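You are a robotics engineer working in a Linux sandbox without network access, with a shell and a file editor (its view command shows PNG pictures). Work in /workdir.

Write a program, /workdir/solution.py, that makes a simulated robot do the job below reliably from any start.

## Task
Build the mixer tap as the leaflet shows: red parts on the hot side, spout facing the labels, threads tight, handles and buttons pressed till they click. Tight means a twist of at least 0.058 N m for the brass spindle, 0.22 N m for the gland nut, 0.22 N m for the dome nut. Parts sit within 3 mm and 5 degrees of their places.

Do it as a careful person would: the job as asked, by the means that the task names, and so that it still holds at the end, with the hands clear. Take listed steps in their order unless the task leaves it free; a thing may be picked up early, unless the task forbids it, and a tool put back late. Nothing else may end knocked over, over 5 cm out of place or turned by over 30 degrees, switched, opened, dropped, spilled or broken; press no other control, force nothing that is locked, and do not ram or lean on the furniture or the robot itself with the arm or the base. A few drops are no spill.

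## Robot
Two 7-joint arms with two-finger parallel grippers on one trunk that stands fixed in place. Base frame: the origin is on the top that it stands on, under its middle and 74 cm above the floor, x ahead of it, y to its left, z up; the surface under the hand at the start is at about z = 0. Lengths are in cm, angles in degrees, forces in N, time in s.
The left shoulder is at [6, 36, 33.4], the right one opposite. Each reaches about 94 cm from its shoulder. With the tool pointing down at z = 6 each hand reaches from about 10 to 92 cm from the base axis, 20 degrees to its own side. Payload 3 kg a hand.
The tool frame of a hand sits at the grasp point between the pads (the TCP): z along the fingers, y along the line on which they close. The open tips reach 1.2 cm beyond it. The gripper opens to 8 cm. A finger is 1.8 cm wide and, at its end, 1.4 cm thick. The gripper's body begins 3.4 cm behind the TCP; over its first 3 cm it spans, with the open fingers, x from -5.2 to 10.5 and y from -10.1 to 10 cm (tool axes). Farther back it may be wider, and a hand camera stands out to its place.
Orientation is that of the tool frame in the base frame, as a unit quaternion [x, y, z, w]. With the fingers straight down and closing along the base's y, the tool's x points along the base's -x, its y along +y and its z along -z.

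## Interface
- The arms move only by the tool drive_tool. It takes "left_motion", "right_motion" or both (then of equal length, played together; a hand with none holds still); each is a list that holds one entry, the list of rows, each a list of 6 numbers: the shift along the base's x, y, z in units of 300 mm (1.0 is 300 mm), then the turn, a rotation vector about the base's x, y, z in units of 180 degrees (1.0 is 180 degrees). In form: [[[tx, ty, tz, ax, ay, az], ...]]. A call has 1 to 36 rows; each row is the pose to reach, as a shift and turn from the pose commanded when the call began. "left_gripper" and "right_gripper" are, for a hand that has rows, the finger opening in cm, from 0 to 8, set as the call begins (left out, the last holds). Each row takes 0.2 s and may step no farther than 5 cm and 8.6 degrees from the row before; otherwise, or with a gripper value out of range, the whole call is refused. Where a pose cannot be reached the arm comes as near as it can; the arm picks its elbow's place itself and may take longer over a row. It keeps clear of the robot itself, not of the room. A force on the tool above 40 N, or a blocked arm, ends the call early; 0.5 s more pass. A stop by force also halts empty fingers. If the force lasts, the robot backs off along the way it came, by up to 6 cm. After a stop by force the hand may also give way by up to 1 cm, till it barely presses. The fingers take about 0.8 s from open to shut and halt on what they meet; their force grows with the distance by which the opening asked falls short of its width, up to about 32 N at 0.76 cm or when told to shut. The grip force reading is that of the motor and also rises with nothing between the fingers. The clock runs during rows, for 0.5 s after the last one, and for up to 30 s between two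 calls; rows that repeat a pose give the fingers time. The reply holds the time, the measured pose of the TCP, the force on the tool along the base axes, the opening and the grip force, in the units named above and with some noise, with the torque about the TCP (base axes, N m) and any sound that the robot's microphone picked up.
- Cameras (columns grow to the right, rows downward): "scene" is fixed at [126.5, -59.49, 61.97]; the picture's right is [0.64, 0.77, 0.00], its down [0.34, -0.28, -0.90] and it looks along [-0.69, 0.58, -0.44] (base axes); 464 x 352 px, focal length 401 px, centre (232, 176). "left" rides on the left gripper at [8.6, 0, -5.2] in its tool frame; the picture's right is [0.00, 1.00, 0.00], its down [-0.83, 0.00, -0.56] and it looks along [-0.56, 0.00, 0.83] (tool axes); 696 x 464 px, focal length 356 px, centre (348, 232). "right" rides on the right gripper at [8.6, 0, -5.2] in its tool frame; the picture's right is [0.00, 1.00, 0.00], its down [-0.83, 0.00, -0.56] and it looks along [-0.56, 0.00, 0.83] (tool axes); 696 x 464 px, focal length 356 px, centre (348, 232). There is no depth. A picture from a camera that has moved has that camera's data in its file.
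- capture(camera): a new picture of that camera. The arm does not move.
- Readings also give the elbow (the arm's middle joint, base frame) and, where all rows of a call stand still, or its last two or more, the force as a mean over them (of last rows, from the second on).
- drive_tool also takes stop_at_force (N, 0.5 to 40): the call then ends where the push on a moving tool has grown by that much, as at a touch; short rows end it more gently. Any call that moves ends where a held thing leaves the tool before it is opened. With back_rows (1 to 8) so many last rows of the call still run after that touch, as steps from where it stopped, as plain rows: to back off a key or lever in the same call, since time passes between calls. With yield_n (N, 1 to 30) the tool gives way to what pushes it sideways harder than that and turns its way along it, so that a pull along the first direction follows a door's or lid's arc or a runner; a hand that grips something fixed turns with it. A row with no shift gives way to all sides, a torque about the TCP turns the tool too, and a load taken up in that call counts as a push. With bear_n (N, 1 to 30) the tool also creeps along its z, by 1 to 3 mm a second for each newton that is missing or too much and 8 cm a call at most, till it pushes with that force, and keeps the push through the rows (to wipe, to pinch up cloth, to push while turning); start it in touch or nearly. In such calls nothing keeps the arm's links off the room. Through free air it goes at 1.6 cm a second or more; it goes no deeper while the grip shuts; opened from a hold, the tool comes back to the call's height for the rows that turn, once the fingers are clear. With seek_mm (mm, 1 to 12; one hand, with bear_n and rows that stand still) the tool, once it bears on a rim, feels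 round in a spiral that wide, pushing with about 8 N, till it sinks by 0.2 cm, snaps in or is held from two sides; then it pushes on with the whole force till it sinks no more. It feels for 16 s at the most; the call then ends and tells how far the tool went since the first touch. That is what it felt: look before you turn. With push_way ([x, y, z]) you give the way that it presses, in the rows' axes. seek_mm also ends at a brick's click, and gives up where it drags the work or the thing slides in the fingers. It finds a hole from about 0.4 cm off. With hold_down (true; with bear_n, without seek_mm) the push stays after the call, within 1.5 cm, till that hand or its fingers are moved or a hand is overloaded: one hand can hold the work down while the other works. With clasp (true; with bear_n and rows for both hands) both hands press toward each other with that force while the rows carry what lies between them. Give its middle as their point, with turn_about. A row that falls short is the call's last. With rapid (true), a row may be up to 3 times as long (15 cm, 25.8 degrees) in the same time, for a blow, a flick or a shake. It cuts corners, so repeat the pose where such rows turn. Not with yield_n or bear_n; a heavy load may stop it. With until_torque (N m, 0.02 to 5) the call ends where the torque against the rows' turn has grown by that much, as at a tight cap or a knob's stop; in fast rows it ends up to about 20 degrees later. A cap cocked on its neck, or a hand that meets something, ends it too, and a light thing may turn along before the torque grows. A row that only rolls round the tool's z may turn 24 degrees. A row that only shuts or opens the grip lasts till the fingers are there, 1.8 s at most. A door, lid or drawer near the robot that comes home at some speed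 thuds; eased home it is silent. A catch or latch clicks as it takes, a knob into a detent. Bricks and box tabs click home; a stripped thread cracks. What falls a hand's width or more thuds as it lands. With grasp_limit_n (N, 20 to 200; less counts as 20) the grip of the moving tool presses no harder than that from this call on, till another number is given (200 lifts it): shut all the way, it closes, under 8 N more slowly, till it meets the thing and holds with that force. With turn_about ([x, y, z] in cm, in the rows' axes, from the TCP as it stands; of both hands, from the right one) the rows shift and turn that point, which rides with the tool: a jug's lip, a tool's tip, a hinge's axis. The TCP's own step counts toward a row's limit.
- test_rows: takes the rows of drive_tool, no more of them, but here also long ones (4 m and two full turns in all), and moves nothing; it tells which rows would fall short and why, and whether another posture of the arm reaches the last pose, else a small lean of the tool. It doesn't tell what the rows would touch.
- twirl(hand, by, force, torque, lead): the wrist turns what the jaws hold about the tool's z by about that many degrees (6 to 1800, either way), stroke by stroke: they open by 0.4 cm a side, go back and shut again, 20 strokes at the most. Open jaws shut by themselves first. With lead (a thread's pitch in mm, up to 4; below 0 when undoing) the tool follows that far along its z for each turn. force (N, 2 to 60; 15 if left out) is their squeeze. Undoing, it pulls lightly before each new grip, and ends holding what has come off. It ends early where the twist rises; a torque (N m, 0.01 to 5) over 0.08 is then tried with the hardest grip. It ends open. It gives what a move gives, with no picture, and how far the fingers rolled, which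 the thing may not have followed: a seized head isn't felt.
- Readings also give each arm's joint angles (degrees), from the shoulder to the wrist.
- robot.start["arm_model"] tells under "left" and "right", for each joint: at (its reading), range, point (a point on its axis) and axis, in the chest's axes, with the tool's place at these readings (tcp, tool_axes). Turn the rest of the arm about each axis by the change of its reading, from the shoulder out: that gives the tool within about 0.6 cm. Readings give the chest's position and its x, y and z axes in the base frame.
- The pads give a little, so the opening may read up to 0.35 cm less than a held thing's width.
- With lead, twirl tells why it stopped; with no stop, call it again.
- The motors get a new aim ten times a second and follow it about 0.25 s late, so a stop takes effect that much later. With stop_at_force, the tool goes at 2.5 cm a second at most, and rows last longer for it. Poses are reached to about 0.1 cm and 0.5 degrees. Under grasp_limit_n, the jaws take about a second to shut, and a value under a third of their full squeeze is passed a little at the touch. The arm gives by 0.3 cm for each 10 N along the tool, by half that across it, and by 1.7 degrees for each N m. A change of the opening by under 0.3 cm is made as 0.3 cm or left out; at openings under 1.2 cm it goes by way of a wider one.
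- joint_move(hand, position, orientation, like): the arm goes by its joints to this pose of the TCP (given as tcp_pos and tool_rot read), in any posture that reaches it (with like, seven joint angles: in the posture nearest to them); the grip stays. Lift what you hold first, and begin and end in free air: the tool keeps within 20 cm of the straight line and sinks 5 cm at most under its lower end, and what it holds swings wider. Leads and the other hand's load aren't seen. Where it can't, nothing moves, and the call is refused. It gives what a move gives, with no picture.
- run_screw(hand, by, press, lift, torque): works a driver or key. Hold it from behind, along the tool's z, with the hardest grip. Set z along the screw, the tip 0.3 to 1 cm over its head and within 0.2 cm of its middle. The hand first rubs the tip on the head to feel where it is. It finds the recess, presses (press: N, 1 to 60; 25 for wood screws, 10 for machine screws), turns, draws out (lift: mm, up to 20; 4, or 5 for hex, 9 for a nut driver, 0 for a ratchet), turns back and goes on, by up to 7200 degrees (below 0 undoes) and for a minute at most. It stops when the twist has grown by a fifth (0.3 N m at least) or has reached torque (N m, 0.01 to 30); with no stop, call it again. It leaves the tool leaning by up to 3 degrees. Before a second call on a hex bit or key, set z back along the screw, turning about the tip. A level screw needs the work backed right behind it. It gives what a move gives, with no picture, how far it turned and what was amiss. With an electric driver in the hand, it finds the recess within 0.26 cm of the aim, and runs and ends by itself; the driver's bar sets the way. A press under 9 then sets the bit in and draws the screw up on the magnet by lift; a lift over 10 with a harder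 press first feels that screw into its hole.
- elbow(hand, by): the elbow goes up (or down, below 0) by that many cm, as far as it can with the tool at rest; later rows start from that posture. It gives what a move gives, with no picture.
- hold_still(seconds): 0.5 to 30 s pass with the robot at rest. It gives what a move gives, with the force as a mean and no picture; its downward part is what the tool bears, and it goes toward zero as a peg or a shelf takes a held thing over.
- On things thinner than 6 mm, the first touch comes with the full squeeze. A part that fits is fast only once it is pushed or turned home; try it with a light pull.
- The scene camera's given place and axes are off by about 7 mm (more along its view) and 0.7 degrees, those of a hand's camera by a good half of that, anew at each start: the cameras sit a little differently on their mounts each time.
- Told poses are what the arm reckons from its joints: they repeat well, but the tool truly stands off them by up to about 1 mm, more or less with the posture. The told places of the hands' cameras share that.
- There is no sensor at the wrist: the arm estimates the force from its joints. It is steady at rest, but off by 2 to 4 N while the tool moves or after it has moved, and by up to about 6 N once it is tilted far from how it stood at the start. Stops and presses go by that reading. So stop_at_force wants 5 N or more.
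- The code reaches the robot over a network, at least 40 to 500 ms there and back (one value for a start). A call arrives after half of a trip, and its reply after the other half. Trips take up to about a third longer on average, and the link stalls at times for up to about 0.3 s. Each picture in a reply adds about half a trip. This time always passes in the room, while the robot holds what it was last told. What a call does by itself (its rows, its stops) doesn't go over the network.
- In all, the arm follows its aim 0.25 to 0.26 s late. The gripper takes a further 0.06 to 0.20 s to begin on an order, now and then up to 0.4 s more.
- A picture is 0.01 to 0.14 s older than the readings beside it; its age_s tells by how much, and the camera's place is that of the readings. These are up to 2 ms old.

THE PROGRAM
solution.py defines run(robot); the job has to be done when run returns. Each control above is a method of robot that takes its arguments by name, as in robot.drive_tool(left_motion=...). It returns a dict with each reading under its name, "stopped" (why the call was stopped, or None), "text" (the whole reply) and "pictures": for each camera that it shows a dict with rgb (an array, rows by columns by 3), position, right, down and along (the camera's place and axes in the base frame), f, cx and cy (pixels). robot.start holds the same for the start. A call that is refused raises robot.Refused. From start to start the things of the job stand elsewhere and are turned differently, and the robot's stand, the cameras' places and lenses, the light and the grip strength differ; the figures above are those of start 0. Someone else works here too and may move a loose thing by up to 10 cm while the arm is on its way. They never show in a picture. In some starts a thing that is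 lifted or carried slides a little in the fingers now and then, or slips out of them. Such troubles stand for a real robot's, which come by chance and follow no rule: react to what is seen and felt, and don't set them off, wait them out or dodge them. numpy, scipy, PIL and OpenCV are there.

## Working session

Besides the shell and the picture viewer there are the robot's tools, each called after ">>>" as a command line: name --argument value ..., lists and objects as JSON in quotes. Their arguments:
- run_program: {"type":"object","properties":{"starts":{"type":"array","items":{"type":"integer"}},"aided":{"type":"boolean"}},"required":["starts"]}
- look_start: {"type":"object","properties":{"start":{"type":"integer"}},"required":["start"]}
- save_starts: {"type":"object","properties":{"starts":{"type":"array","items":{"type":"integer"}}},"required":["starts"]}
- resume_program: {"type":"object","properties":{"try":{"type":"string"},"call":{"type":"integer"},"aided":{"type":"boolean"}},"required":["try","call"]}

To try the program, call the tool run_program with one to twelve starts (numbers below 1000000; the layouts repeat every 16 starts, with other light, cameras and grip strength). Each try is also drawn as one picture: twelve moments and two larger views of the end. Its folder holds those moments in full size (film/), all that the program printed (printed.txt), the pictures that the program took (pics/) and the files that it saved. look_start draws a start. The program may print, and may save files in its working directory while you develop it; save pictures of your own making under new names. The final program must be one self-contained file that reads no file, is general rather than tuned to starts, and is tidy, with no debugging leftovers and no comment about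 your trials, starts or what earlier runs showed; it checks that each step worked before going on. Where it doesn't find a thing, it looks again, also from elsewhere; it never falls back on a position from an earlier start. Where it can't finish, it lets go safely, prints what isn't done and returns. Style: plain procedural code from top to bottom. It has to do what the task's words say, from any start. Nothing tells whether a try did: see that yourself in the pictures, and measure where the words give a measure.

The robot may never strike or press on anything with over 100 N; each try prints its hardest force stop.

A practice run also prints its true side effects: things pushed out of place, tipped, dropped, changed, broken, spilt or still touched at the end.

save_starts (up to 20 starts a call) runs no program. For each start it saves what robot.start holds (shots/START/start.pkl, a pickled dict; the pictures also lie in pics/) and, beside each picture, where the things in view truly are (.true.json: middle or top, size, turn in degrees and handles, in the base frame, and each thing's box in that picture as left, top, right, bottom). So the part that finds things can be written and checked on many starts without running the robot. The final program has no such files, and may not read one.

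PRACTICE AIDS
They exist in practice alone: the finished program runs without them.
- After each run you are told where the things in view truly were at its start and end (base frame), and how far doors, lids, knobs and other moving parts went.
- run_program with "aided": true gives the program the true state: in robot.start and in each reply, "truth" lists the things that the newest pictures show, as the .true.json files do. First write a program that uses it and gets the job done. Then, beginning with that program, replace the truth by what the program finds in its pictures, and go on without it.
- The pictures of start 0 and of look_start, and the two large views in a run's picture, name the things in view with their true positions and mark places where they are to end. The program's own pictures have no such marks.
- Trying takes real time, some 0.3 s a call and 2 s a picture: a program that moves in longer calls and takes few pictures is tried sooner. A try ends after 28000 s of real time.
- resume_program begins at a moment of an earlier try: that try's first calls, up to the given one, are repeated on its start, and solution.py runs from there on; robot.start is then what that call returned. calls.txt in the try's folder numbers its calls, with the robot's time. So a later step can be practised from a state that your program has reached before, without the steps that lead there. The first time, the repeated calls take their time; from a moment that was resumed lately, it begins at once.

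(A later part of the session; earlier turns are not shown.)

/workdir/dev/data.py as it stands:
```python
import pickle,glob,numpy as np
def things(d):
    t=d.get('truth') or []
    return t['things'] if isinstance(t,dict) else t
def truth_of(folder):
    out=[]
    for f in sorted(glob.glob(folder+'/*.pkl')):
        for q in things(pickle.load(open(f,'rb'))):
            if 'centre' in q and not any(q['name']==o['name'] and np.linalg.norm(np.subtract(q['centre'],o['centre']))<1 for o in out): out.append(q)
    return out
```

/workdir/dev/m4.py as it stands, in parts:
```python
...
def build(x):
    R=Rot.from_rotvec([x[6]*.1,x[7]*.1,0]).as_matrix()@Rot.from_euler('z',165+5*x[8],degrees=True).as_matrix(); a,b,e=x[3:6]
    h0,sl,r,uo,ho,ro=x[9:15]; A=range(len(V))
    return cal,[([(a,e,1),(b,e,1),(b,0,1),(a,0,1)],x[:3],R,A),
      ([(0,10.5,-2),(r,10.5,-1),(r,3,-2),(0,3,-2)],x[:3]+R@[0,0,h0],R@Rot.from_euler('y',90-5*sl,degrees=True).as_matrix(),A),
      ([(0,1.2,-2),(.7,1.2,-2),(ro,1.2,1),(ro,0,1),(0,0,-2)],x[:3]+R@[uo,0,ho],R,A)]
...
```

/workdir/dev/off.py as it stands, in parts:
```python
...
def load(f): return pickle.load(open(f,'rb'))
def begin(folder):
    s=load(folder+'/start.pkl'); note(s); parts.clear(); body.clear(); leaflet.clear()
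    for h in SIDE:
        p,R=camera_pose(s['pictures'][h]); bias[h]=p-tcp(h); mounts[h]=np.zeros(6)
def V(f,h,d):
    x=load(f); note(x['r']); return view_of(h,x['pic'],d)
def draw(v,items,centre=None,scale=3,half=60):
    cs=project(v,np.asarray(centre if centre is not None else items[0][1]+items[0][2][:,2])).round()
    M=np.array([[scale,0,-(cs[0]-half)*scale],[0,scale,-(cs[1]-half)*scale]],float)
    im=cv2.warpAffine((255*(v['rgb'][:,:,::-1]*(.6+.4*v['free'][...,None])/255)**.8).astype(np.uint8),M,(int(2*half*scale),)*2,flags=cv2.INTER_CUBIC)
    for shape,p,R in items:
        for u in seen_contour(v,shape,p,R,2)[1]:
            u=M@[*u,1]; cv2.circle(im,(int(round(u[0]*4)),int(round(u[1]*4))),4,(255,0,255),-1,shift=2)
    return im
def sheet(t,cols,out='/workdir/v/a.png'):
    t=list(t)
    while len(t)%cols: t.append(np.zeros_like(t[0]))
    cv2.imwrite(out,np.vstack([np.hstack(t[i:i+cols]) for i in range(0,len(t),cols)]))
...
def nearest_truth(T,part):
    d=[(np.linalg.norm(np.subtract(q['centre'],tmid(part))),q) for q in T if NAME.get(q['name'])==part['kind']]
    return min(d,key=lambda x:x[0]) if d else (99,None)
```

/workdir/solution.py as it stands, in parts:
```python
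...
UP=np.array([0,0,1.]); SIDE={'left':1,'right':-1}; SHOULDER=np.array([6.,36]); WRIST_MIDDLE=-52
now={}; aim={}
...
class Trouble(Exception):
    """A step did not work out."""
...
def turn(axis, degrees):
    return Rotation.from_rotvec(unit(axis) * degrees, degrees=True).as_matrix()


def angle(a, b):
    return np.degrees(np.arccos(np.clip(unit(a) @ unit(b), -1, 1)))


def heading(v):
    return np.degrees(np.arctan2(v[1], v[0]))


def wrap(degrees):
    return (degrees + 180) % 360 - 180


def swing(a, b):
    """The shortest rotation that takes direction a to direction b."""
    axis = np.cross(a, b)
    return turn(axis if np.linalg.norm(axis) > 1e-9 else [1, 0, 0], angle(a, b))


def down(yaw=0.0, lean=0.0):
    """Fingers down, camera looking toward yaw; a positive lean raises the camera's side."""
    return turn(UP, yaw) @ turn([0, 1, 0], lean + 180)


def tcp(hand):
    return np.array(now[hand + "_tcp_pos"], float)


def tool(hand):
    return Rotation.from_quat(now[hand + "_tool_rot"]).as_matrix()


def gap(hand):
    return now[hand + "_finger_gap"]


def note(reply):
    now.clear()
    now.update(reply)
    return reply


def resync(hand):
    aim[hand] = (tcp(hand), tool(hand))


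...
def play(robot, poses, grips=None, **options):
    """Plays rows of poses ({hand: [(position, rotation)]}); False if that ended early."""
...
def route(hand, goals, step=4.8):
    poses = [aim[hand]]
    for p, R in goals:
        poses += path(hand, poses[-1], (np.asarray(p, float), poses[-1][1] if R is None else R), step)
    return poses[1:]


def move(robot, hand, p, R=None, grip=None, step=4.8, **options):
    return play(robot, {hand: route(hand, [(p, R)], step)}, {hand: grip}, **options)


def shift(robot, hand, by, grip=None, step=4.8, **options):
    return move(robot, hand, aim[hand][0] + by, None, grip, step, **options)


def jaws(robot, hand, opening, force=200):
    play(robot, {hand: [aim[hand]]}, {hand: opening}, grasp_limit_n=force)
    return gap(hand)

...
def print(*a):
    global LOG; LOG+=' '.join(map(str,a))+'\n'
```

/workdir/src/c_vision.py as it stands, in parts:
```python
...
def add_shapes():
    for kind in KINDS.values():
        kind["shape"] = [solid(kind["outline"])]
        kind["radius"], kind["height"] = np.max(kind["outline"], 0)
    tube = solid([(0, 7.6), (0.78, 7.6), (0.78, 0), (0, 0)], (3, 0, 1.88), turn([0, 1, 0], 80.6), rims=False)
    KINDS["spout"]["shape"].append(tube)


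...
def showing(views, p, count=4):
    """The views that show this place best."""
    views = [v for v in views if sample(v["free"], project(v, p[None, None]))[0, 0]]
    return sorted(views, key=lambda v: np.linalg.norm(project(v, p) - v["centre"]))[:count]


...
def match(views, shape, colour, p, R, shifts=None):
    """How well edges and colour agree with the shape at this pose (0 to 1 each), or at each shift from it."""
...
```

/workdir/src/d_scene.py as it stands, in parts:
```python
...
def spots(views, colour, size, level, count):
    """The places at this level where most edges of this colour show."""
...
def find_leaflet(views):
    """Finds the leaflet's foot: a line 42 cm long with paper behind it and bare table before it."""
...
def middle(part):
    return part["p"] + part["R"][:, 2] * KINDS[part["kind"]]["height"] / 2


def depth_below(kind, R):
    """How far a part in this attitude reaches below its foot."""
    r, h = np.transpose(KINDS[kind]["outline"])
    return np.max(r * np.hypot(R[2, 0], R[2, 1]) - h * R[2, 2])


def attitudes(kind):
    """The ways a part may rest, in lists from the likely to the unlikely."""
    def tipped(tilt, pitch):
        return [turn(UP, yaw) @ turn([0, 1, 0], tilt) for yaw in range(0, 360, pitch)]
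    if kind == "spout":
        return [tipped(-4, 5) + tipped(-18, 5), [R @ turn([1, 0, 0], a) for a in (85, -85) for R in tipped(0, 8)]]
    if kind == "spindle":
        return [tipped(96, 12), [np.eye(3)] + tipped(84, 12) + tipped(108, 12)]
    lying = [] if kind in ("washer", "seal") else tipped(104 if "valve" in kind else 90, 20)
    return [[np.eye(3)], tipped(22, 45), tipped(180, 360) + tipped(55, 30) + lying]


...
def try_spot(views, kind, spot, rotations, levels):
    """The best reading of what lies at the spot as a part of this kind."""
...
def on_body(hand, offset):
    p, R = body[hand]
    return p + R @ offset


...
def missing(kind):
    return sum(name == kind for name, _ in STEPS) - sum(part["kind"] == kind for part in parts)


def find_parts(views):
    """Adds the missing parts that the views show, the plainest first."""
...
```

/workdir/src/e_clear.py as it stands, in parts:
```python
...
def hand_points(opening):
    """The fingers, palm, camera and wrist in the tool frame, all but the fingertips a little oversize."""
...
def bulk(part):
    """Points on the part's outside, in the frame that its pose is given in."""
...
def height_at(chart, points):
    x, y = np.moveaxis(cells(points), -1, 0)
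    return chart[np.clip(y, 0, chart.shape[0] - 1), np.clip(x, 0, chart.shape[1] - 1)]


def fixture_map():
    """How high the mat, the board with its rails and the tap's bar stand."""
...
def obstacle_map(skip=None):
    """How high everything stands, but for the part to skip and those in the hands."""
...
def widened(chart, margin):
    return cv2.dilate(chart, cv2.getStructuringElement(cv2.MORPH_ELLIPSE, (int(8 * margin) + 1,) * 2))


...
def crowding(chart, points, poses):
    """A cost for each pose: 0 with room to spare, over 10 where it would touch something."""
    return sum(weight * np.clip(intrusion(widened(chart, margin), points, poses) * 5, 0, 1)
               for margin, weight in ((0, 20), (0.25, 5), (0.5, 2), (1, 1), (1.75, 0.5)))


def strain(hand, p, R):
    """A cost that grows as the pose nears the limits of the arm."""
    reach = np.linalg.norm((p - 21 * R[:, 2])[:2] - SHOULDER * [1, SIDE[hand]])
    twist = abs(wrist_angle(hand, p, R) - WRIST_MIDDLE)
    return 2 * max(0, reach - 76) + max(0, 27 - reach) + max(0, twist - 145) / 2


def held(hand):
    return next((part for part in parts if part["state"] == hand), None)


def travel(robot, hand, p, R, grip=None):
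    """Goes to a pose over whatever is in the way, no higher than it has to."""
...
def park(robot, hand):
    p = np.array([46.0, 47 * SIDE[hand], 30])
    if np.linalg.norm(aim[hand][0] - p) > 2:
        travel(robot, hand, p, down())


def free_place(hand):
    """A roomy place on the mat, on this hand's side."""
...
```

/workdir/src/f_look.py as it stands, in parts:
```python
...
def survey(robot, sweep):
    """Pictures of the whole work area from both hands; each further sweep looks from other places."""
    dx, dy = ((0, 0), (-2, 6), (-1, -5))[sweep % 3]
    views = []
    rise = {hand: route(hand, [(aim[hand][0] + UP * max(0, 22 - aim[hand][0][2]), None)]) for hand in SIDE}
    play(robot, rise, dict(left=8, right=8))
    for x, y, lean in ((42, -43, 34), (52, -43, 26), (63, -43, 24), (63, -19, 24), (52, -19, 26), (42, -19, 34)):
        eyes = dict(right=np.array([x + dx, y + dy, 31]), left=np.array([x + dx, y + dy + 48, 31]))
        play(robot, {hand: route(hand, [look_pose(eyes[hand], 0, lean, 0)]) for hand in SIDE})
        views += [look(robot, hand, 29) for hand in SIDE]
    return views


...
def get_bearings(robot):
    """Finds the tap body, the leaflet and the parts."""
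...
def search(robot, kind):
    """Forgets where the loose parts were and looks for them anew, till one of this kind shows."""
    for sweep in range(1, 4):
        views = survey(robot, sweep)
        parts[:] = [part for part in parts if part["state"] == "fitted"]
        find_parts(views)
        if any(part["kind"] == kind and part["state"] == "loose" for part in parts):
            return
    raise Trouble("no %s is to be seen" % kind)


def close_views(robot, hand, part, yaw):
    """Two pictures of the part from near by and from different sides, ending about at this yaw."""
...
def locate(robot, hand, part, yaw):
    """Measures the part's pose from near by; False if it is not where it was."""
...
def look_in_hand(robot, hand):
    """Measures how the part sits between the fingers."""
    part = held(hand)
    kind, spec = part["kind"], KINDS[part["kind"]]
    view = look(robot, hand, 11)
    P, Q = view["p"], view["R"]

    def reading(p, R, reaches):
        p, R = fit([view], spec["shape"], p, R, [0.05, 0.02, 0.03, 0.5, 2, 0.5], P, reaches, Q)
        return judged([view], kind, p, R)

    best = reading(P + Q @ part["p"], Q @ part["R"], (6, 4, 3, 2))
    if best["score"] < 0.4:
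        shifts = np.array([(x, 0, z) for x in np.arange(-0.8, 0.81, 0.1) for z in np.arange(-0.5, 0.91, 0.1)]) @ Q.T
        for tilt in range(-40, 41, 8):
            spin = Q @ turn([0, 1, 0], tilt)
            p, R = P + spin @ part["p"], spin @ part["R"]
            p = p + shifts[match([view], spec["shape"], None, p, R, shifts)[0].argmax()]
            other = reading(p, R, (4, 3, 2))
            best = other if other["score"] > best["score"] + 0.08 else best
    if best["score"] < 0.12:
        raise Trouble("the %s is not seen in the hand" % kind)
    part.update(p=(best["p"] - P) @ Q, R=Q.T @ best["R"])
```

```bash
cd /workdir && cat > src/g_handle.py <<'E'
# ---------------------------------------------------------------- handling parts

def grasps(hand, part):
    """Ways to take the part, as (cost, p, R, what to do next): fit it, pass it on, or shift it to a free place."""
    kind, spec = part["kind"], KINDS[part["kind"]]
    foot, axis = part["p"], part["R"][:, 2]
    ground = height_at(fixture_map(), middle(part))
    tilt, ways = angle(axis, UP), []
    if tilt < 42:
        grip = spec["grip"] if foot[2] > ground + 0.6 else max(spec["grip"], TIP + 0.05)
        yaws = [(abs(yaw) / 120, yaw) for yaw in range(-180, 180, 15)]
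        if kind == "spout":
            tube = heading(swing(axis, UP) @ part["R"][:, 0])
            yaws = [(0, tube - 90 * SIDE[hand]), (4, tube + 90 * SIDE[hand])]
        for cost, yaw in yaws:
            ways.append((cost, foot + axis * grip, swing(UP, axis) @ down(yaw), "fit"))
            ways.append((cost + 9, foot + axis * (grip + 0.2), swing(UP, axis) @ down(yaw, 20), "shift"))
    elif tilt > 138:
        p = foot + axis * min(0.3, max(spec["height"] - 1.75, -0.5))
        ways = [(abs(yaw) / 120, p, swing(UP, -axis) @ down(yaw), "pass") for yaw in range(-180, 180, 15)]
    else:
        slim = spec["height"] > 3 * spec["radius"]
        for share in (0.13, 0.05, 0.25, 0.45, 0.7, 0.85) if slim else (0.5,):
            for flip in (0, 180):
                for lean in (-20, 0, 20):
                    p, R = foot + axis * spec["height"] * share, down(heading(axis) + flip, lean)
                    p[2] = max(p[2], ground + 0.1 + TIP * -R[2, 2] + 0.9 * abs(R[2, 0]))
                    ready = slim and not flip and spec["height"] * share < spec["grip"] - 2.4
                    cost = abs(share - 0.13) * 3 + abs(lean) / 15 + 9 * (not ready) if slim else lean / 15 + 6 * (not flip)
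                    ways.append((cost, p, R, "pass" if ready else "shift"))
    return ways


def opening_for(part):
    spec = KINDS[part["kind"]]
    return 1.1 + (spec["width"] if angle(part["R"][:, 2], UP) < 42 else 2 * spec["radius"])


def best_grasp(hand, part):
    ways, chart, points = grasps(hand, part), obstacle_map(part), hand_points(opening_for(part))
    costs = np.maximum(*(crowding(chart, points, [(p - R[:, 2] * back, R) for _, p, R, _ in ways]) for back in (0, 3)))
    costs += [cost + strain(hand, p, R) + np.linalg.norm(p[:2] - SHOULDER * [1, SIDE[hand]]) / 10 for cost, p, R, _ in ways]
    return (costs.min(), *ways[costs.argmin()][1:])


def advance(robot, hand, p, step=0.25, force=6):
    """Moves on to p till something firmly stops the hand; gives the distance left."""
    for _ in range(4):
        start = tcp(hand)
        if move(robot, hand, p, step=step, stop_at_force=force) or np.linalg.norm(tcp(hand) - start) < 0.12:
            break
    return np.linalg.norm(tcp(hand) - p)


def seize(robot, hand, part, foot, R):
    """Shuts the jaws on the part at this pose and notes how it sits in the hand; False if they find nothing."""
    spec = KINDS[part["kind"]]
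    width = jaws(robot, hand, spec["width"] if part["kind"] == "seal" else 0, spec["squeeze"])
    if not 0.3 < width < 2 * spec["radius"] + 0.5:
        return False
    p, R = (foot - tcp(hand)) @ tool(hand), tool(hand).T @ R
    part.update(state=hand, width=width, p=p * [1, 0, 1], R=swing(R[:, 2], R[:, 2] * [1, 0, 1]) @ R)
    return True


def let_go(robot, hand):
    """Opens the jaws a little; the part stays where it is."""
    part = held(hand)
    if part:
        part.update(state="loose", p=tcp(hand) + tool(hand) @ part["p"], R=tool(hand) @ part["R"])
    jaws(robot, hand, gap(hand) + 1.2)


def check_grip(hand):
    part = held(hand)
    if part and abs(gap(hand) - part["width"]) > min(0.45, part["width"] / 2):
        raise Trouble("the %s slipped in the fingers" % part["kind"])


def pick(robot, hand, part):
    """Takes the part up; tells what to do with it next."""
    _, p, R, then = best_grasp(hand, part)
    travel(robot, hand, p - R[:, 2] * 3, R, opening_for(part))
    short = advance(robot, hand, p, step=0.4)
    if short > 0.7:
        bumps.extend(tcp(hand) + R @ [0, side * (gap(hand) / 2 + 0.7), TIP] for side in (1, -1))
        raise Trouble("the fingers met something beside the %s" % part["kind"])
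    if now["stopped"]:
        shift(robot, hand, -R[:, 2] * 0.08)
    if not seize(robot, hand, part, part["p"], part["R"]):
        raise Trouble("the jaws missed the %s" % part["kind"])
    if then == "fit" and abs(gap(hand) - KINDS[part["kind"]]["width"]) > 0.35:
        raise Trouble("the %s sits badly in the jaws" % part["kind"])
    top = aim[hand][0] + (part["R"] @ UP @ R.T if then == "fit" else UP) * 2.2
    if not move(robot, hand, top, step=0.4, stop_at_force=15) and "left the tool" not in str(now["stopped"]):
        let_go(robot, hand)
        raise Trouble("the %s did not come free" % part["kind"])
    check_grip(hand)
    return then


def set_down(robot, hand):
    """Puts the held part on a free place of the mat: upright if the hand can lean that far, else lying."""
    part = held(hand)
    tilts = {lean: angle(down(0, lean) @ part["R"][:, 2], UP) for lean in range(-20, 51, 5)}
    lean = min(tilts, key=tilts.get)
    if tilts[lean] > 35:
        lean = min(tilts, key=lambda lean: abs(tilts[lean] - 95) + abs(lean) / 2)
    R = down(0, lean)
    points = np.vstack([bulk(part), hand_points(gap(hand))]) @ R.T
    place = free_place(hand) - (bulk(part) @ R.T).mean(0) * [1, 1, 0] - UP * points[:, 2].min()
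    travel(robot, hand, place + UP * 2, R)
    advance(robot, hand, place - UP * 0.3)
    let_go(robot, hand)
    shift(robot, hand, UP * 4)
    if tilts[lean] <= 35:
        part["R"] = swing(part["R"][:, 2], UP) @ part["R"]
    part["p"][2] = MAT + depth_below(part["kind"], part["R"])


def hand_over(robot, giver):
    """Passes a part that is held by its side or foot to the other hand, which takes it by its top."""
    part, taker, side = held(giver), OTHER[giver], SIDE[giver]
    spec = KINDS[part["kind"]]
    by_foot = part["R"][2, 2] > 0.7
    G = down(-90 * side, -90 if by_foot else -45)
    G = swing(G @ part["R"][:, 2], [0, -side, 0 if by_foot else 1]) @ G
    T = down(90 * side, -90) @ turn(UP, -90 * side) if by_foot else down(90 * side, -45)
    travel(robot, giver, np.array([57.0, 3 * side, 33 if by_foot else 27]), G)
    check_grip(giver)
    look_in_hand(robot, giver)
    foot, R = tcp(giver) + tool(giver) @ part["p"], tool(giver) @ part["R"]
    p, T = foot + R[:, 2] * spec["grip"], swing(T[:, 2], -R[:, 2]) @ T
    travel(robot, taker, p + R[:, 2] * 12, T, spec["width"] + 1.6)
    move(robot, taker, p + R[:, 2] * 3)
    taken = advance(robot, taker, p, step=0.4, force=8) < 0.4 and seize(robot, taker, part, foot, R)
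    loser = giver if taken else taker
    jaws(robot, loser, 2 * spec["radius"] + 1.5)
    shift(robot, loser, -aim[loser][1][:, 2] * 10, step=2.5)
    park(robot, loser)
    if not taken:
        raise Trouble("the other hand missed the %s" % part["kind"])
    check_grip(taker)
    return taker


def fetch(robot, kind, site):
    """Gets a part of this kind into a hand, held by its top; gives that hand."""
    place = on_body("right", SITES[site])
    for _ in range(5):
        loose = [part for part in parts if part["kind"] == kind and part["state"] == "loose"]
        if loose:
            part = min(loose, key=lambda part: np.linalg.norm(part["p"] - place))
            choices = {hand: best_grasp(hand, part) for hand in SIDE}
            hand = min(SIDE, key=lambda hand: choices[hand][0])
            park(robot, OTHER[hand])
        if not loose or not locate(robot, hand, part, heading(-choices[hand][2][:, 0])):
            search(robot, kind)
            continue
        then = pick(robot, hand, part)
        if then != "shift":
            return hand if then == "fit" else hand_over(robot, hand)
        set_down(robot, hand)
    raise Trouble("no %s could be taken up" % kind)


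def free_hands(robot):
    """After a mishap: puts down what a hand still holds, and lifts both hands clear."""
    for hand in SIDE:
        resync(hand)
        part = held(hand)
        if part and gap(hand) > 0.1:
            part["width"] = gap(hand)
            park(robot, OTHER[hand])
            set_down(robot, hand)
        elif part:
            parts[:] = [other for other in parts if other is not part]
        elif aim[hand][0][2] < 18:
            let_go(robot, hand)
            shift(robot, hand, -aim[hand][1][:, 2] * 4, step=1)


E
cat > src/h_steps.py <<'E'
# ---------------------------------------------------------------- fitting parts

def foot_height(hand):
    return (tcp(hand) + tool(hand) @ held(hand)["p"] - body[hand][0])[2]


def stack_height(site):
    return height_at(widened(obstacle_map(), 0.5), on_body("right", SITES[site]))


def over_site(hand, site, height):
    """The tool's pose that holds its part upright over the site, with its foot at this height."""
    part = held(hand)
    front = heading(body[hand][1][:, 0])
    R = down(front - 45 * SIDE[hand] * (part["kind"] == "seal"))
    R = swing(R @ part["R"][:, 2], UP) @ R
    place = on_body(hand, SITES[site] + UP * height)
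    if part["kind"] == "spout":
        R = turn(UP, front - heading(R @ part["R"][:, 0])) @ R
        R = min((turn(UP, off) @ R for off in (0, 15, -15, 30, -30, 45, -45)), key=lambda R: strain(hand, place, R))
    return place - R @ part["p"], R


def insert(robot, hand, site):
    """Lowers the held part into or onto its site, feeling for the way in where it catches."""
    part = held(hand)
    spec = KINDS[part["kind"]]
    hover = stack_height(site) + 1.2
    for _ in range(3):
        travel(robot, hand, *over_site(hand, site, hover))
        check_grip(hand)
        look_in_hand(robot, hand)
        move(robot, hand, *over_site(hand, site, hover - 0.4))
        p = over_site(hand, site, spec["seat"] - 0.3)[0]
        if spec["width"] < 3.4:
            p[2] = max(p[2], RIM + TIP + 0.3)
        advance(robot, hand, p)
        if foot_height(hand) > spec["entered"]:
            play(robot, {hand: [aim[hand]] * 3}, bear_n=10, seek_mm=3)
            resync(hand)
        check_grip(hand)
        if foot_height(hand) < spec["entered"]:
            return
    raise Trouble("the %s does not go in" % part["kind"])


def press(robot, hand, force):
    play(robot, {hand: [aim[hand]] * 8}, bear_n=force)


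def feel_top(robot, hand, kind, site):
    """Lays the fingertips on the part at the site; gives how far it stands above its seat."""
    spec = KINDS[kind]
    place, R = on_body(hand, SITES[site] + UP * TIP), down(heading(-aim[hand][1][:, 0]))
    top = spec["seat"] + spec["height"]
    above = place + UP * max(top + 2, stack_height(site) + 1)
    shift(robot, hand, UP * max(0, above[2] - aim[hand][0][2]), step=2.5)
    move(robot, hand, above, R, spec["probe"], grasp_limit_n=200)
    jaws(robot, hand, spec["probe"])
    advance(robot, hand, place + UP * (top - 0.1 if kind == "seal" else top - 0.5), step=0.4)
    return tcp(hand)[2] - place[2] - top


def twirl(robot, hand, **how):
    """Turns the part; True if that ended at the torque asked for."""
    note(robot.twirl(hand=hand, force=25, **how))
    resync(hand)
    return "rose to the torque" in now["text"]


def screw_home(robot, hand, kind, site):
    """Runs the entered part down its thread and tightens it; True if it then is tight on its seat."""
    spec, part = KINDS[kind], held(hand)
    lead, turns, snug, tight = spec["thread"]
    excess = foot_height(hand) - spec["seat"]
    seated = on_body(hand, SITES[site] + UP * (spec["seat"] + spec["grip"]))
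    square = angle(aim[hand][1][:, 2], -UP) < 2.5 and np.linalg.norm((tcp(hand) - seated)[:2]) < 0.12
    part.update(state="loose", p=seated + UP * (excess - spec["grip"]), R=np.eye(3))
    for _ in range(4):
        if not square:
            let_go(robot, hand)
            move(robot, hand, aim[hand][0], grip=spec["width"] + 1.2)
            jaws(robot, hand, spec["width"] + 1.2)
            move(robot, hand, seated + UP * excess, down(heading(-aim[hand][1][:, 0])), step=0.5, stop_at_force=10)
        lowest = aim[hand][0][2] - excess - 0.25
        firm = False
        for _ in range(int(turns) + 3):
            firm = twirl(robot, hand, by=400, torque=snug, lead=lead)
            if firm or aim[hand][0][2] < lowest or "nothing" in now["text"]:
                break
        if firm:
            twirl(robot, hand, by=60, torque=tight)
        before, excess, square = excess, feel_top(robot, hand, kind, site), False
        if firm and abs(excess) < 0.2:
            return True
        part["p"] = seated + UP * (excess - spec["grip"])
        if excess < -0.4 or excess > max(before, lead * turns / 10) - 0.15:
            return False
        shift(robot, hand, UP * 0.3)
    return False


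def click_home(robot, hand, kind, site):
    """Presses the entered part till it clicks; True if it then is on its seat."""
    press(robot, hand, 26)
    if not heard:
        play(robot, {hand: [aim[hand]] * 3}, bear_n=28, seek_mm=2)
        resync(hand)
    let_go(robot, hand)
    excess = feel_top(robot, hand, kind, site)
    if not heard and -0.2 < excess < 0.7:
        press(robot, hand, 30)
        excess = feel_top(robot, hand, kind, site)
    return abs(excess) < (0.25 if heard else 0.12)


def slide_home(robot, hand, site):
    """Pushes the seal from the post's shoulder down to its foot; True if it went there."""
    let_go(robot, hand)
    spec = KINDS["seal"]
    if not 0.3 < feel_top(robot, hand, "seal", site) < spec["entered"] - spec["seat"]:
        return False
    seated = on_body(hand, SITES[site] + UP * (spec["seat"] + spec["height"] + TIP))
    advance(robot, hand, seated, step=0.4, force=25)
    press(robot, hand, 25)
    return tcp(hand)[2] < seated[2] + 0.2


def fit_part(robot, kind, site):
    hand = fetch(robot, kind, site)
    part, spec = held(hand), KINDS[kind]
    heard.clear()
    insert(robot, hand, site)
    if "thread" in spec:
        done = screw_home(robot, hand, kind, site)
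    elif kind == "handle" or "button" in kind:
        done = click_home(robot, hand, kind, site)
    elif kind == "seal":
        done = slide_home(robot, hand, site)
    else:
        if kind == "spout":
            press(robot, hand, 15)
        let_go(robot, hand)
        done = abs(feel_top(robot, hand, kind, site)) < 0.2
    shift(robot, hand, UP * 2, step=1)
    if not done:
        raise Trouble("the %s is not on its seat" % kind)
    R = turn(UP, heading(part["R"][:, 0]))
    part.update(state="fitted", p=on_body("right", SITES[site] + UP * spec["seat"]), R=R)
    bumps.clear()


def aim_spout(robot):
    """Looks which way the spout points, and swivels it till it faces the labels."""
    part = next(part for part in parts if part["kind"] == "spout")
    hand = min(SIDE, key=lambda hand: abs(aim[hand][0][1] - part["p"][1]))
    shape, front = KINDS["spout"]["shape"], heading(body[hand][1][:, 0])
    p = on_body(hand, UP * KINDS["spout"]["seat"])
    park(robot, OTHER[hand])
    for _ in range(4):
        views = close_views(robot, hand, part, front - 90 * SIDE[hand])
        R = max((turn(UP, front + off) for off in np.arange(-60, 60, 1.5)),
                key=lambda R: match(views, shape, None, p, R, np.zeros((1, 3)))[0][0])
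        tube = heading(fit(views, shape, p, R, [0.03, 0.03, 0.03, 0.3, 1, 2], p)[1][:, 0])
        part["R"], off = turn(UP, tube), wrap(front - tube)
        if abs(off) < 2:
            return
        arc = [(p + turn(UP, yaw) @ [8, 0, 3], down(yaw)) for yaw in tube + np.linspace(0, off, int(abs(off) / 2) + 2)]
        travel(robot, hand, arc[0][0] + UP * 3, arc[0][1], 3)
        advance(robot, hand, arc[0][0], step=0.4)
        jaws(robot, hand, 0, 20)
        play(robot, {hand: arc}, stop_at_force=20)
        let_go(robot, hand)
        shift(robot, hand, UP * 3, step=1)
    raise Trouble("the spout does not face the labels")


def persist(robot, step, *args):
    """Does a step, and after a mishap tidies up and does it again."""
    for attempt in range(8):
        try:
            if attempt:
                free_hands(robot)
            return step(robot, *args)
        except (Trouble, robot.Refused) as trouble:
            last = trouble
            if "to be seen" in str(trouble):
                break
    raise Trouble(last)


def withdraw(robot):
    free_hands(robot)
    for hand in SIDE:
        park(robot, hand)


def run(robot):
    add_shapes()
    note(robot.start)
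    todo = list(STEPS)
    try:
        get_bearings(robot)
        while todo:
            persist(robot, fit_part, *todo[0])
            if todo[0][0] in ("spout", "dome nut"):
                persist(robot, aim_spout)
            todo.pop(0)
    except (Trouble, robot.Refused) as trouble:
        print("Stopped: %s. Not done: %s." % (trouble, ", ".join("%s (%s)" % step for step in todo)))
    try:
        if body:
            persist(robot, withdraw)
    except Trouble as trouble:
        print("The hands are not back in their places: %s." % trouble)
E
python - <<'E'
s=open('/workdir/src/d_scene.py').read()
s=s.replace('''    lying = [] if kind in ("washer", "seal") else tipped(104 if "valve" in kind else 90, 20)
    return [[np.eye(3)], tipped(22, 45), tipped(180, 360) + tipped(55, 30) + lying]
''','''    if kind in ("washer", "seal"):
        return [[np.eye(3)], tipped(22, 45)]
    if "valve" in kind:
        return [[np.eye(3)], tipped(22, 45), tipped(104, 12)]
    return [[np.eye(3)], tipped(22, 45), tipped(180, 360) + tipped(55, 30) + tipped(90, 20) + tipped(155, 60)]
''')
open('/workdir/src/d_scene.py','w').write(s)
s=open('/workdir/src/f_look.py').read()
s=s.replace('''    for sweep in range(1, 4):
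        views = survey''','''    for sweep in range(1, 4):
        for hand in SIDE:
            park(robot, hand)
        views = survey''')
s=s.replace('''    rise = {hand: route(hand, [(aim[hand][0] + UP * max(0, 22 - aim[hand][0][2]), None)]) for hand in SIDE}
    play(robot, rise, dict(left=8, right=8))
''','')
s=s.replace('''0, lean, 0)]) for hand in SIDE})''','''0, lean, 0)]) for hand in SIDE}, dict(left=8, right=8))''')
open('/workdir/src/f_look.py','w').write(s)
E
cat > dev/wrap.py <<'E'


# ================= development wrapper (not part of the program)
import time as _time, pickle as _pickle, traceback as _tb, functools as _ft
_L = []; _M = dict(n=0, truth={}, views=[], depth=0)
_NAME = {'swivel spout':'spout','fluted handle':'handle','gland nut':'gland nut','spout seal':'seal','dome nut':'dome nut','brass spindle':'spindle','red jumper valve':'red valve','black jumper valve':'black valve','brass washer':'washer','cone packing':'packing','red index button':'red button','blue index button':'blue button'}
def _log(*a):
    _L.append(' '.join(x if isinstance(x, str) else np.array2string(np.asarray(x, float), precision=2, suppress_small=True, separator=',', max_line_width=999) for x in a))
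def _save():
    open('log.txt', 'w').write('\n'.join(_L) + '\n'); _pickle.dump(_M['views'], open('views.pkl', 'wb'))
class _Robot:
    def __init__(s, r): s.r = r; s.start = r.start; s.Refused = r.Refused
    def __getattr__(s, name):
        def call(**kw):
            r = getattr(s.r, name)(**kw); _M['n'] += 1
            t = r.get('truth')
            if t: _M['truth'] = t['things'] if isinstance(t, dict) else t
            if name != 'capture':
                hs = [h for h in SIDE if h + '_motion' in kw or kw.get('hand') == h]
                opts = ' '.join('%s=%s' % (k, round(v, 3) if isinstance(v, float) else v) for k, v in kw.items() if 'motion' not in k and k != 'hand')
                extra = ' | '.join(l[:130] for l in r['text'].split('\n') if not l.startswith(('t:', 'left_', 'right_', 'chest', 'left joints', 'right joints', 'stops so far')))
                h = hs[0] if hs else 'left'
                R = Rotation.from_quat(r[h + '_tool_rot']).as_matrix()
                _log('    #%d t%.0f' % (_M['n'], r['t']), name[:5], '+'.join(x[0] for x in hs), opts, r[h + '_tcp_pos'], 'yaw %.0f lean %.0f' % (heading(-(swing(R[:, 2], -UP) @ R)[:, 0]), angle(R[:, 2], -UP)), 'F', np.round(r[h + '_force']), 'gap %.2f' % r[h + '_finger_gap'], extra)
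            return r
        return call
def _true(kind, c):
    d = [(np.linalg.norm(np.subtract(q['centre'], c)), q) for q in _M['truth'] if _NAME.get(q['name']) == kind and 'centre' in q]
    if not d: return ''
    q = min(d, key=lambda x: x[0])[1]
    return 'TRUE-mine %s tilt %s' % (np.round(np.subtract(q['centre'], c), 2).tolist(), q.get('tilt'))
def _desc(part):
    p, R = part['p'], part['R']
    if part['state'] in SIDE: p, R = tcp(part['state']) + tool(part['state']) @ p, tool(part['state']) @ R
    c = p + R @ ([6.4, 0, 1.6] if part['kind'] == 'spout' else [0, 0, KINDS[part['kind']]['height'] / 2])
    return '%s %s tilt %.0f hd %.0f sc %.2f %s' % (part['kind'], np.round(p, 2).tolist(), angle(R[:, 2], UP), heading(R[:, 0 if part['kind'] == 'spout' else 2]), part['score'], _true(part['kind'], c))
def _wrap(name, after):
    f = globals()[name]
    @_ft.wraps(f)
    def g(*a, **k):
        try: r = f(*a, **k)
        except Trouble as e:
            if name in ('fit_part', 'aim_spout', 'free_hands', 'get_bearings'): _log('!! TROUBLE', name, str(e)); print('t%.0f #%d TROUBLE' % (now['t'], _M['n']), e); _save()
            raise
        after(r, *a, **k); return r
    globals()[name] = g
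def _copy(): return [dict(p) for p in parts]
_wrap('look', lambda r, robot, hand, d: _M['views'].append(dict(n=_M['n'], hand=hand, d=d, gap=gap(hand), bias=dict(bias), mounts=dict(mounts), body=dict(body), leaflet=dict(leaflet), parts=_copy(), truth=_M['truth'])))
_wrap('calibrate', lambda r, hand, *a: _log('CAL', hand, str(r), body[hand][0], Rotation.from_matrix(body[hand][1]).as_rotvec(degrees=True), mounts[hand]))
_wrap('find_leaflet', lambda r, *a: _log('LEAFLET', str(r), leaflet['foot'], heading(leaflet['R'][:, 0])))
_wrap('find_parts', lambda r, *a: [_log('FOUND', _desc(p).split(' TRUE')[0]) for p in parts if p['state'] == 'loose'] + [_log('MISSING', str([k for k in KINDS if missing(k)]), 'cpu %.0f' % _time.process_time())])
_wrap('locate', lambda r, robot, hand, part, yaw: _log('  LOCATE #%d' % _M['n'], str(r), _desc(part)))
_wrap('look_in_hand', lambda r, robot, hand: _log('  INHAND #%d' % _M['n'], held(hand)['p'], held(hand)['R'][:, 2], _desc(held(hand))))
_wrap('pick', lambda r, robot, hand, part: _log('  PICK', hand, r, 'gap %.2f' % gap(hand), part['p'], part['R'][:, 2]))
_wrap('insert', lambda r, robot, hand, site: _log('  IN', held(hand)['kind'], 'foot %.2f' % foot_height(hand)))
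_wrap('feel_top', lambda r, robot, hand, kind, site: _log('  FEEL', kind, hand, '%.2f' % r))
_wrap('fit_part', lambda r, robot, kind, site: (_log('DONE', kind, site, 't%.0f #%d cpu %.0f' % (now['t'], _M['n'], _time.process_time())), _save()))
_wrap('aim_spout', lambda r, robot: _log('SPOUT', [heading(p['R'][:, 0]) for p in parts if p['kind'] == 'spout']))
_run = run
def run(robot):
    t0 = _time.time()
    try: _run(_Robot(robot))
    except Exception: _log(_tb.format_exc()); print(_tb.format_exc()[-900:])
    print('end t%.0f calls %d cpu %.0f real %.0f fitted %d' % (now['t'], _M['n'], _time.process_time(), _time.time() - t0, sum(p['state'] == 'fitted' for p in parts)))
    _save()
E
cat > build.sh <<'E'
#!/bin/sh
# usage: build.sh [extra files appended after the program]
cd /workdir && cat src/[a-z]_*.py "$@" > solution.py && python -m py_compile solution.py && wc -l solution.py
E
chmod +x build.sh
python - <<'E'
s=open('/workdir/src/f_look.py').read()
s=s.replace('''    part.update(p=(best["p"] - P) @ Q, R=Q.T @ best["R"])''','''    part.update(p=(best["p"] - P) @ Q, R=Q.T @ best["R"], score=best["score"])''')
open('/workdir/src/f_look.py','w').write(s)
E
cat > dev/t4.py <<'E'
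exec(open('dev/off.py').read())
for s in map(int,sys.argv[1:]):
    f=f'runs/013_start{s}'; begin(f); m,b_,l=load(f+'/cal.p'); mounts.update(m); body.update(b_)
    S=[V(f'{f}/s{h[0]}{k}.pkl',h,29) for h in SIDE for k in range(4)]; T=truth_of(f); t0=time.time()
    ok=find_leaflet(S)
    if not ok: leaflet.update(foot=np.array([30,0,0.]),R=np.eye(3))
    find_parts(S)
    print(s,ok,leaflet['foot'],'%.0fs'%(time.time()-t0),' '.join('%s:%.2f[%.1f]'%(p['kind'][:5],p['score'],nearest_truth(T,p)[0]) for p in parts),'MISSING',[k for k in KINDS if missing(k)])
    t0=time.time()
    print('    ',' '.join('%s:%s%.0f/%.0f%s'%(p['kind'][:5],h[0],g[0],heading(-g[2][:,0]),g[3][0]) for p in parts for h,g in [min(((h,best_grasp(h,p)) for h in SIDE),key=lambda x:x[1][0])]),'%.1fs'%(time.time()-t0))
E
(python dev/t4.py 0 1 2 3 > v/o1.txt 2>&1 & python dev/t4.py 4 6 12 13 > v/o2.txt 2>&1; wait; cat v/o1.txt v/o2.txt)
```

```text
0 True [ 35. -10.   0.] 29s seal:0.85[0.1] handl:0.53[0.2] handl:0.45[0.2] gland:0.52[0.1] gland:0.43[0.1] spout:0.45[0.7] dome :0.53[0.6] spind:0.52[0.1] spind:0.43[0.2] washe:0.74[0.0] washe:0.73[0.2] packi:0.82[0.2] packi:0.75[0.1] red v:0.69[0.1] black:0.54[0.1] red b:0.72[0.1] blue :0.81[0.1] MISSING []
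     seal:r6/-30f handl:r6/-30f handl:l3/0f gland:r5/0f gland:l5/30f spout:r11/80f dome :l34/0f spind:l8/21p spind:r9/71p washe:l6/0f washe:r7/-45f packi:r5/0f packi:l6/-60f red v:l6/-0f black:r5/0f red b:l7/0f blue :r4/0f 1.1s
1 True [33. -3.  0.] 25s seal:0.87[0.1] handl:0.53[0.1] handl:0.48[0.1] gland:0.57[0.0] gland:0.53[0.0] spout:0.49[0.7] dome :0.56[0.1] spind:0.65[0.1] spind:0.54[0.1] washe:0.76[0.2] washe:0.75[0.1] packi:0.81[0.1] packi:0.78[0.1] red v:0.71[0.1] black:0.66[0.2] red b:0.88[0.1] blue :0.81[0.1] MISSING []
     seal:r6/-30f handl:l3/0f handl:r4/0f gland:l4/0f gland:r5/-0f spout:l8/-177f dome :l6/0f spind:r7/96p spind:r3/-67p washe:r7/45f washe:l6/-0f packi:r5/0f packi:l5/0f red v:l7/45f black:r7/-0f red b:l6/0f blue :r4/-0f 1.0s
2 False [30.  0.  0.] 80s seal:0.84[0.1] handl:0.55[0.3] handl:0.55[0.1] gland:0.62[0.1] gland:0.56[0.0] dome :0.51[0.1] spind:0.60[0.1] spind:0.59[0.1] washe:0.79[0.1] washe:0.78[0.1] packi:0.81[0.1] packi:0.80[0.0] red v:0.70[0.1] black:0.72[0.1] red b:0.89[0.0] blue :0.73[0.1] spout:0.36[39.2] MISSING []
     seal:r6/-45f handl:r4/0f handl:l4/-0f gland:r4/15f gland:l6/-75f dome :l5/-0f spind:l6/157p spind:r5/114p washe:l6/0f washe:r6/-30f packi:r6/-45f packi:l5/-0f red v:l4/0f black:r5/-0f red b:l6/0f blue :r5/0f spout:r5/90s 1.0s
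3 False [30.  0.  0.] 59s seal:0.84[0.1] handl:0.47[0.1] handl:0.47[0.2] gland:0.66[0.1] gland:0.55[0.1] spind:0.57[0.1] washe:0.75[0.1] washe:0.51[0.3] packi:0.81[0.1] packi:0.63[0.2] black:0.62[0.1] red b:0.69[0.1] blue :0.76[0.0] spout:0.46[35.1] dome :0.49[0.7] spind:0.38[0.3] red v:0.40[0.2] MISSING []
     seal:r6/-30f handl:l5/-0f handl:r5/-30f gland:r5/-45f gland:l7/-0f spind:r3/-63p washe:r6/-45f washe:l6/0f packi:r5/-0f packi:l5/-0f black:r5/-45f red b:l5/-0f blue :r4/0f spout:l7/179s dome :l24/59s spind:l7/50p red v:l4/0f 1.0s
4 True [34. -4.  0.] 97s seal:0.89[0.2] handl:0.60[0.1] handl:0.52[0.2] gland:0.60[0.1] gland:0.57[0.2] dome :0.47[0.3] spind:0.52[0.1] washe:0.77[0.1] washe:0.73[0.1] packi:0.79[0.1] packi:0.76[0.1] red v:0.71[0.1] black:0.62[0.2] red b:0.81[0.0] blue :0.92[0.3] spind:0.53[0.2] MISSING ['spout']
     seal:r6/-30f handl:l4/0f handl:r5/-0f gland:r6/-0f gland:l7/-0f dome :l19/90s spind:l7/25p washe:l6/0f washe:r6/30f packi:r5/-0f packi:l6/0f red v:l5/-15f black:r6/-0f red b:l6/-165f blue :r5/-59f spind:r35/-44p 0.9s
6 False [30.  0.  0.] 94s seal:0.90[0.0] handl:0.56[0.1] handl:0.56[0.1] gland:0.59[0.1] gland:0.43[0.1] dome :0.46[0.5] spind:0.49[0.1] washe:0.79[0.1] washe:0.72[0.1] packi:0.82[0.1] packi:0.70[0.1] red v:0.46[0.1] black:0.74[0.2] red b:0.86[0.2] blue :0.83[0.1] spind:0.51[0.2] MISSING ['spout']
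     seal:r6/-30f handl:l4/0f handl:r5/30f gland:r6/0f gland:l5/-0f dome :l36/-0f spind:r7/-26p washe:r7/-0f washe:l6/-15f packi:r5/0f packi:l5/0f red v:l5/30f black:r6/0f red b:l4/0f blue :r5/45f spind:l10/-153p 0.9s
12 False [30.  0.  0.] 29s seal:0.88[0.3] handl:0.54[0.2] handl:0.46[0.7] gland:0.55[0.0] gland:0.54[0.2] spout:0.50[10.9] dome :0.49[0.3] spind:0.54[0.3] spind:0.54[0.2] washe:0.78[0.0] washe:0.72[0.2] packi:0.80[0.0] packi:0.73[0.3] red v:0.72[0.1] black:0.48[0.3] red b:0.87[0.1] blue :0.79[0.3] MISSING []
     seal:r7/45f handl:r5/-45f handl:l3/0f gland:l7/45f gland:r6/15f spout:r7/120f dome :l17/-0s spind:r7/-180p spind:l7/-143p washe:l7/45f washe:r6/-45f packi:l5/0f packi:r6/-45f red v:l7/-0f black:r6/-0f red b:l5/-30f blue :r4/-0f 1.0s
13 True [ 34. -19.   0.] 27s seal:0.89[0.1] handl:0.66[0.9] handl:0.45[0.1] gland:0.61[0.2] gland:0.61[0.1] spout:0.52[0.8] dome :0.52[0.6] spind:0.58[0.2] spind:0.48[0.3] washe:0.75[0.1] washe:0.68[0.2] packi:0.81[0.1] packi:0.63[0.3] red v:0.48[0.3] black:0.75[0.1] red b:0.65[0.4] blue :0.90[0.3] MISSING []
     seal:r6/-30f handl:r4/15f handl:l4/-0f gland:r6/0f gland:r5/-0f spout:r7/-49f dome :l33/0f spind:l19/-106s spind:r14/63p washe:r6/-30f washe:l6/0f packi:r5/0f packi:l6/-0f red v:l7/-0f black:r5/-0f red b:l7/0f blue :r6/-75f 1.0s
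```

```bash
cd /workdir && cat > dev/t5.py <<'E'
exec(open('dev/off.py').read())
t=[]
for s in (2,3,4,6,12,13):
    f=f'runs/013_start{s}'; begin(f); m,b_,l=load(f+'/cal.p'); mounts.update(m); body.update(b_)
    S=[V(f'{f}/s{h[0]}{k}.pkl',h,29) for h in SIDE for k in range(4)]; T=truth_of(f)
    q=[q for q in T if q['name']=='swivel spout'][0]; c=np.array(q['centre'])
    sp=spots(S,'grey',.9,2.2,80); near=[(i,x) for i,x in enumerate(sp) if np.linalg.norm((x-c)[:2])<9.5]
    rs=[try_spot(S,'spout',x,attitudes('spout')[0],[0,.45,.9]) for i,x in near]; rs=[r for r in rs if r]
    r=max(rs,key=lambda r:r['score'])
    print(s,c,q['yaw'],q['tilt'],[(i,*x[:2].tolist()) for i,x in near],[round(float(r['score']),2) for r in rs],r['p'],angle(r['R'][:,2],UP),match(showing(S,c,3),KINDS['spout']['shape'],'grey',r['p'],r['R']))
    for v in (showing(S,c)*2)[:2]: t.append(draw(v,[(KINDS['spout']['shape'],r['p'],r['R'])],c,1.3,125))
sheet(t,6)
E
python dev/t5.py
```

```text
2 [ 60.7 -13.9   2.9] -167.0 3 [(5, 61.0, -14.25), (6, 60.25, -11.25), (9, 54.0, -16.25), (10, 51.75, -13.25), (27, 56.5, -7.0)] [0.1, 0.12, 0.3, 0.31, 0.2] [ 50.03 -15.58   0.7 ] 3.2496847520738203 (array([0.31]), array([0.64]))
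3 [ 68.4 -19.4   2.5] 73.0 7 [(3, 66.75, -19.0), (8, 74.5, -21.0), (38, 71.25, -25.25), (39, 67.5, -13.0), (51, 71.0, -15.75)] [0.02, 0.13, 0.17, -0.09, -0.2] [ 73.36 -23.5    0.06] 5.22930731940947 (array([0.23]), array([0.43]))
4 [ 69.4 -21.6   2.4] -120.0 1 [(1, 70.25, -21.75), (31, 71.25, -15.75), (33, 71.5, -30.5)] [0.11, -0.18, -0.22] [ 69.38 -19.69   0.6 ] 2.940629489492603 (array([0.15]), array([0.53]))
6 [ 72.  -11.    2.5] 29.0 7 [(3, 72.0, -11.0), (8, 74.75, -15.0), (20, 67.75, -13.0)] [-0.11, -0.01, -0.08] [ 73.14 -15.21   0.6 ] 19.394208066671464 (array([0.18]), array([0.27]))
12 [66.6 -6.   2.9] -130.0 3 [(4, 64.0, -3.5), (6, 69.75, -7.75), (20, 68.0, 0.25), (22, 68.25, -12.5), (29, 65.75, 2.25), (30, 71.5, 0.0), (43, 74.75, -3.75)] [0.07, 0.5, 0.15, -0.04, 0.15, 0.06, 0.21] [72.36 -9.09  0.94] 16.77896809793149 (array([0.5]), array([0.52]))
13 [ 69.1 -12.4   2.7] -46.0 20 [(1, 69.5, -12.75), (2, 71.75, -10.25), (10, 65.0, -16.75), (27, 71.5, -3.25), (29, 66.25, -5.0), (32, 68.0, -3.25), (49, 76.25, -18.25)] [0.27, 0.52, 0.22, 0.07, 0.16, 0.13, -0.07] [73.74 -7.82  0.04] 8.610332904199323 (array([0.56]), array([0.44]))
```

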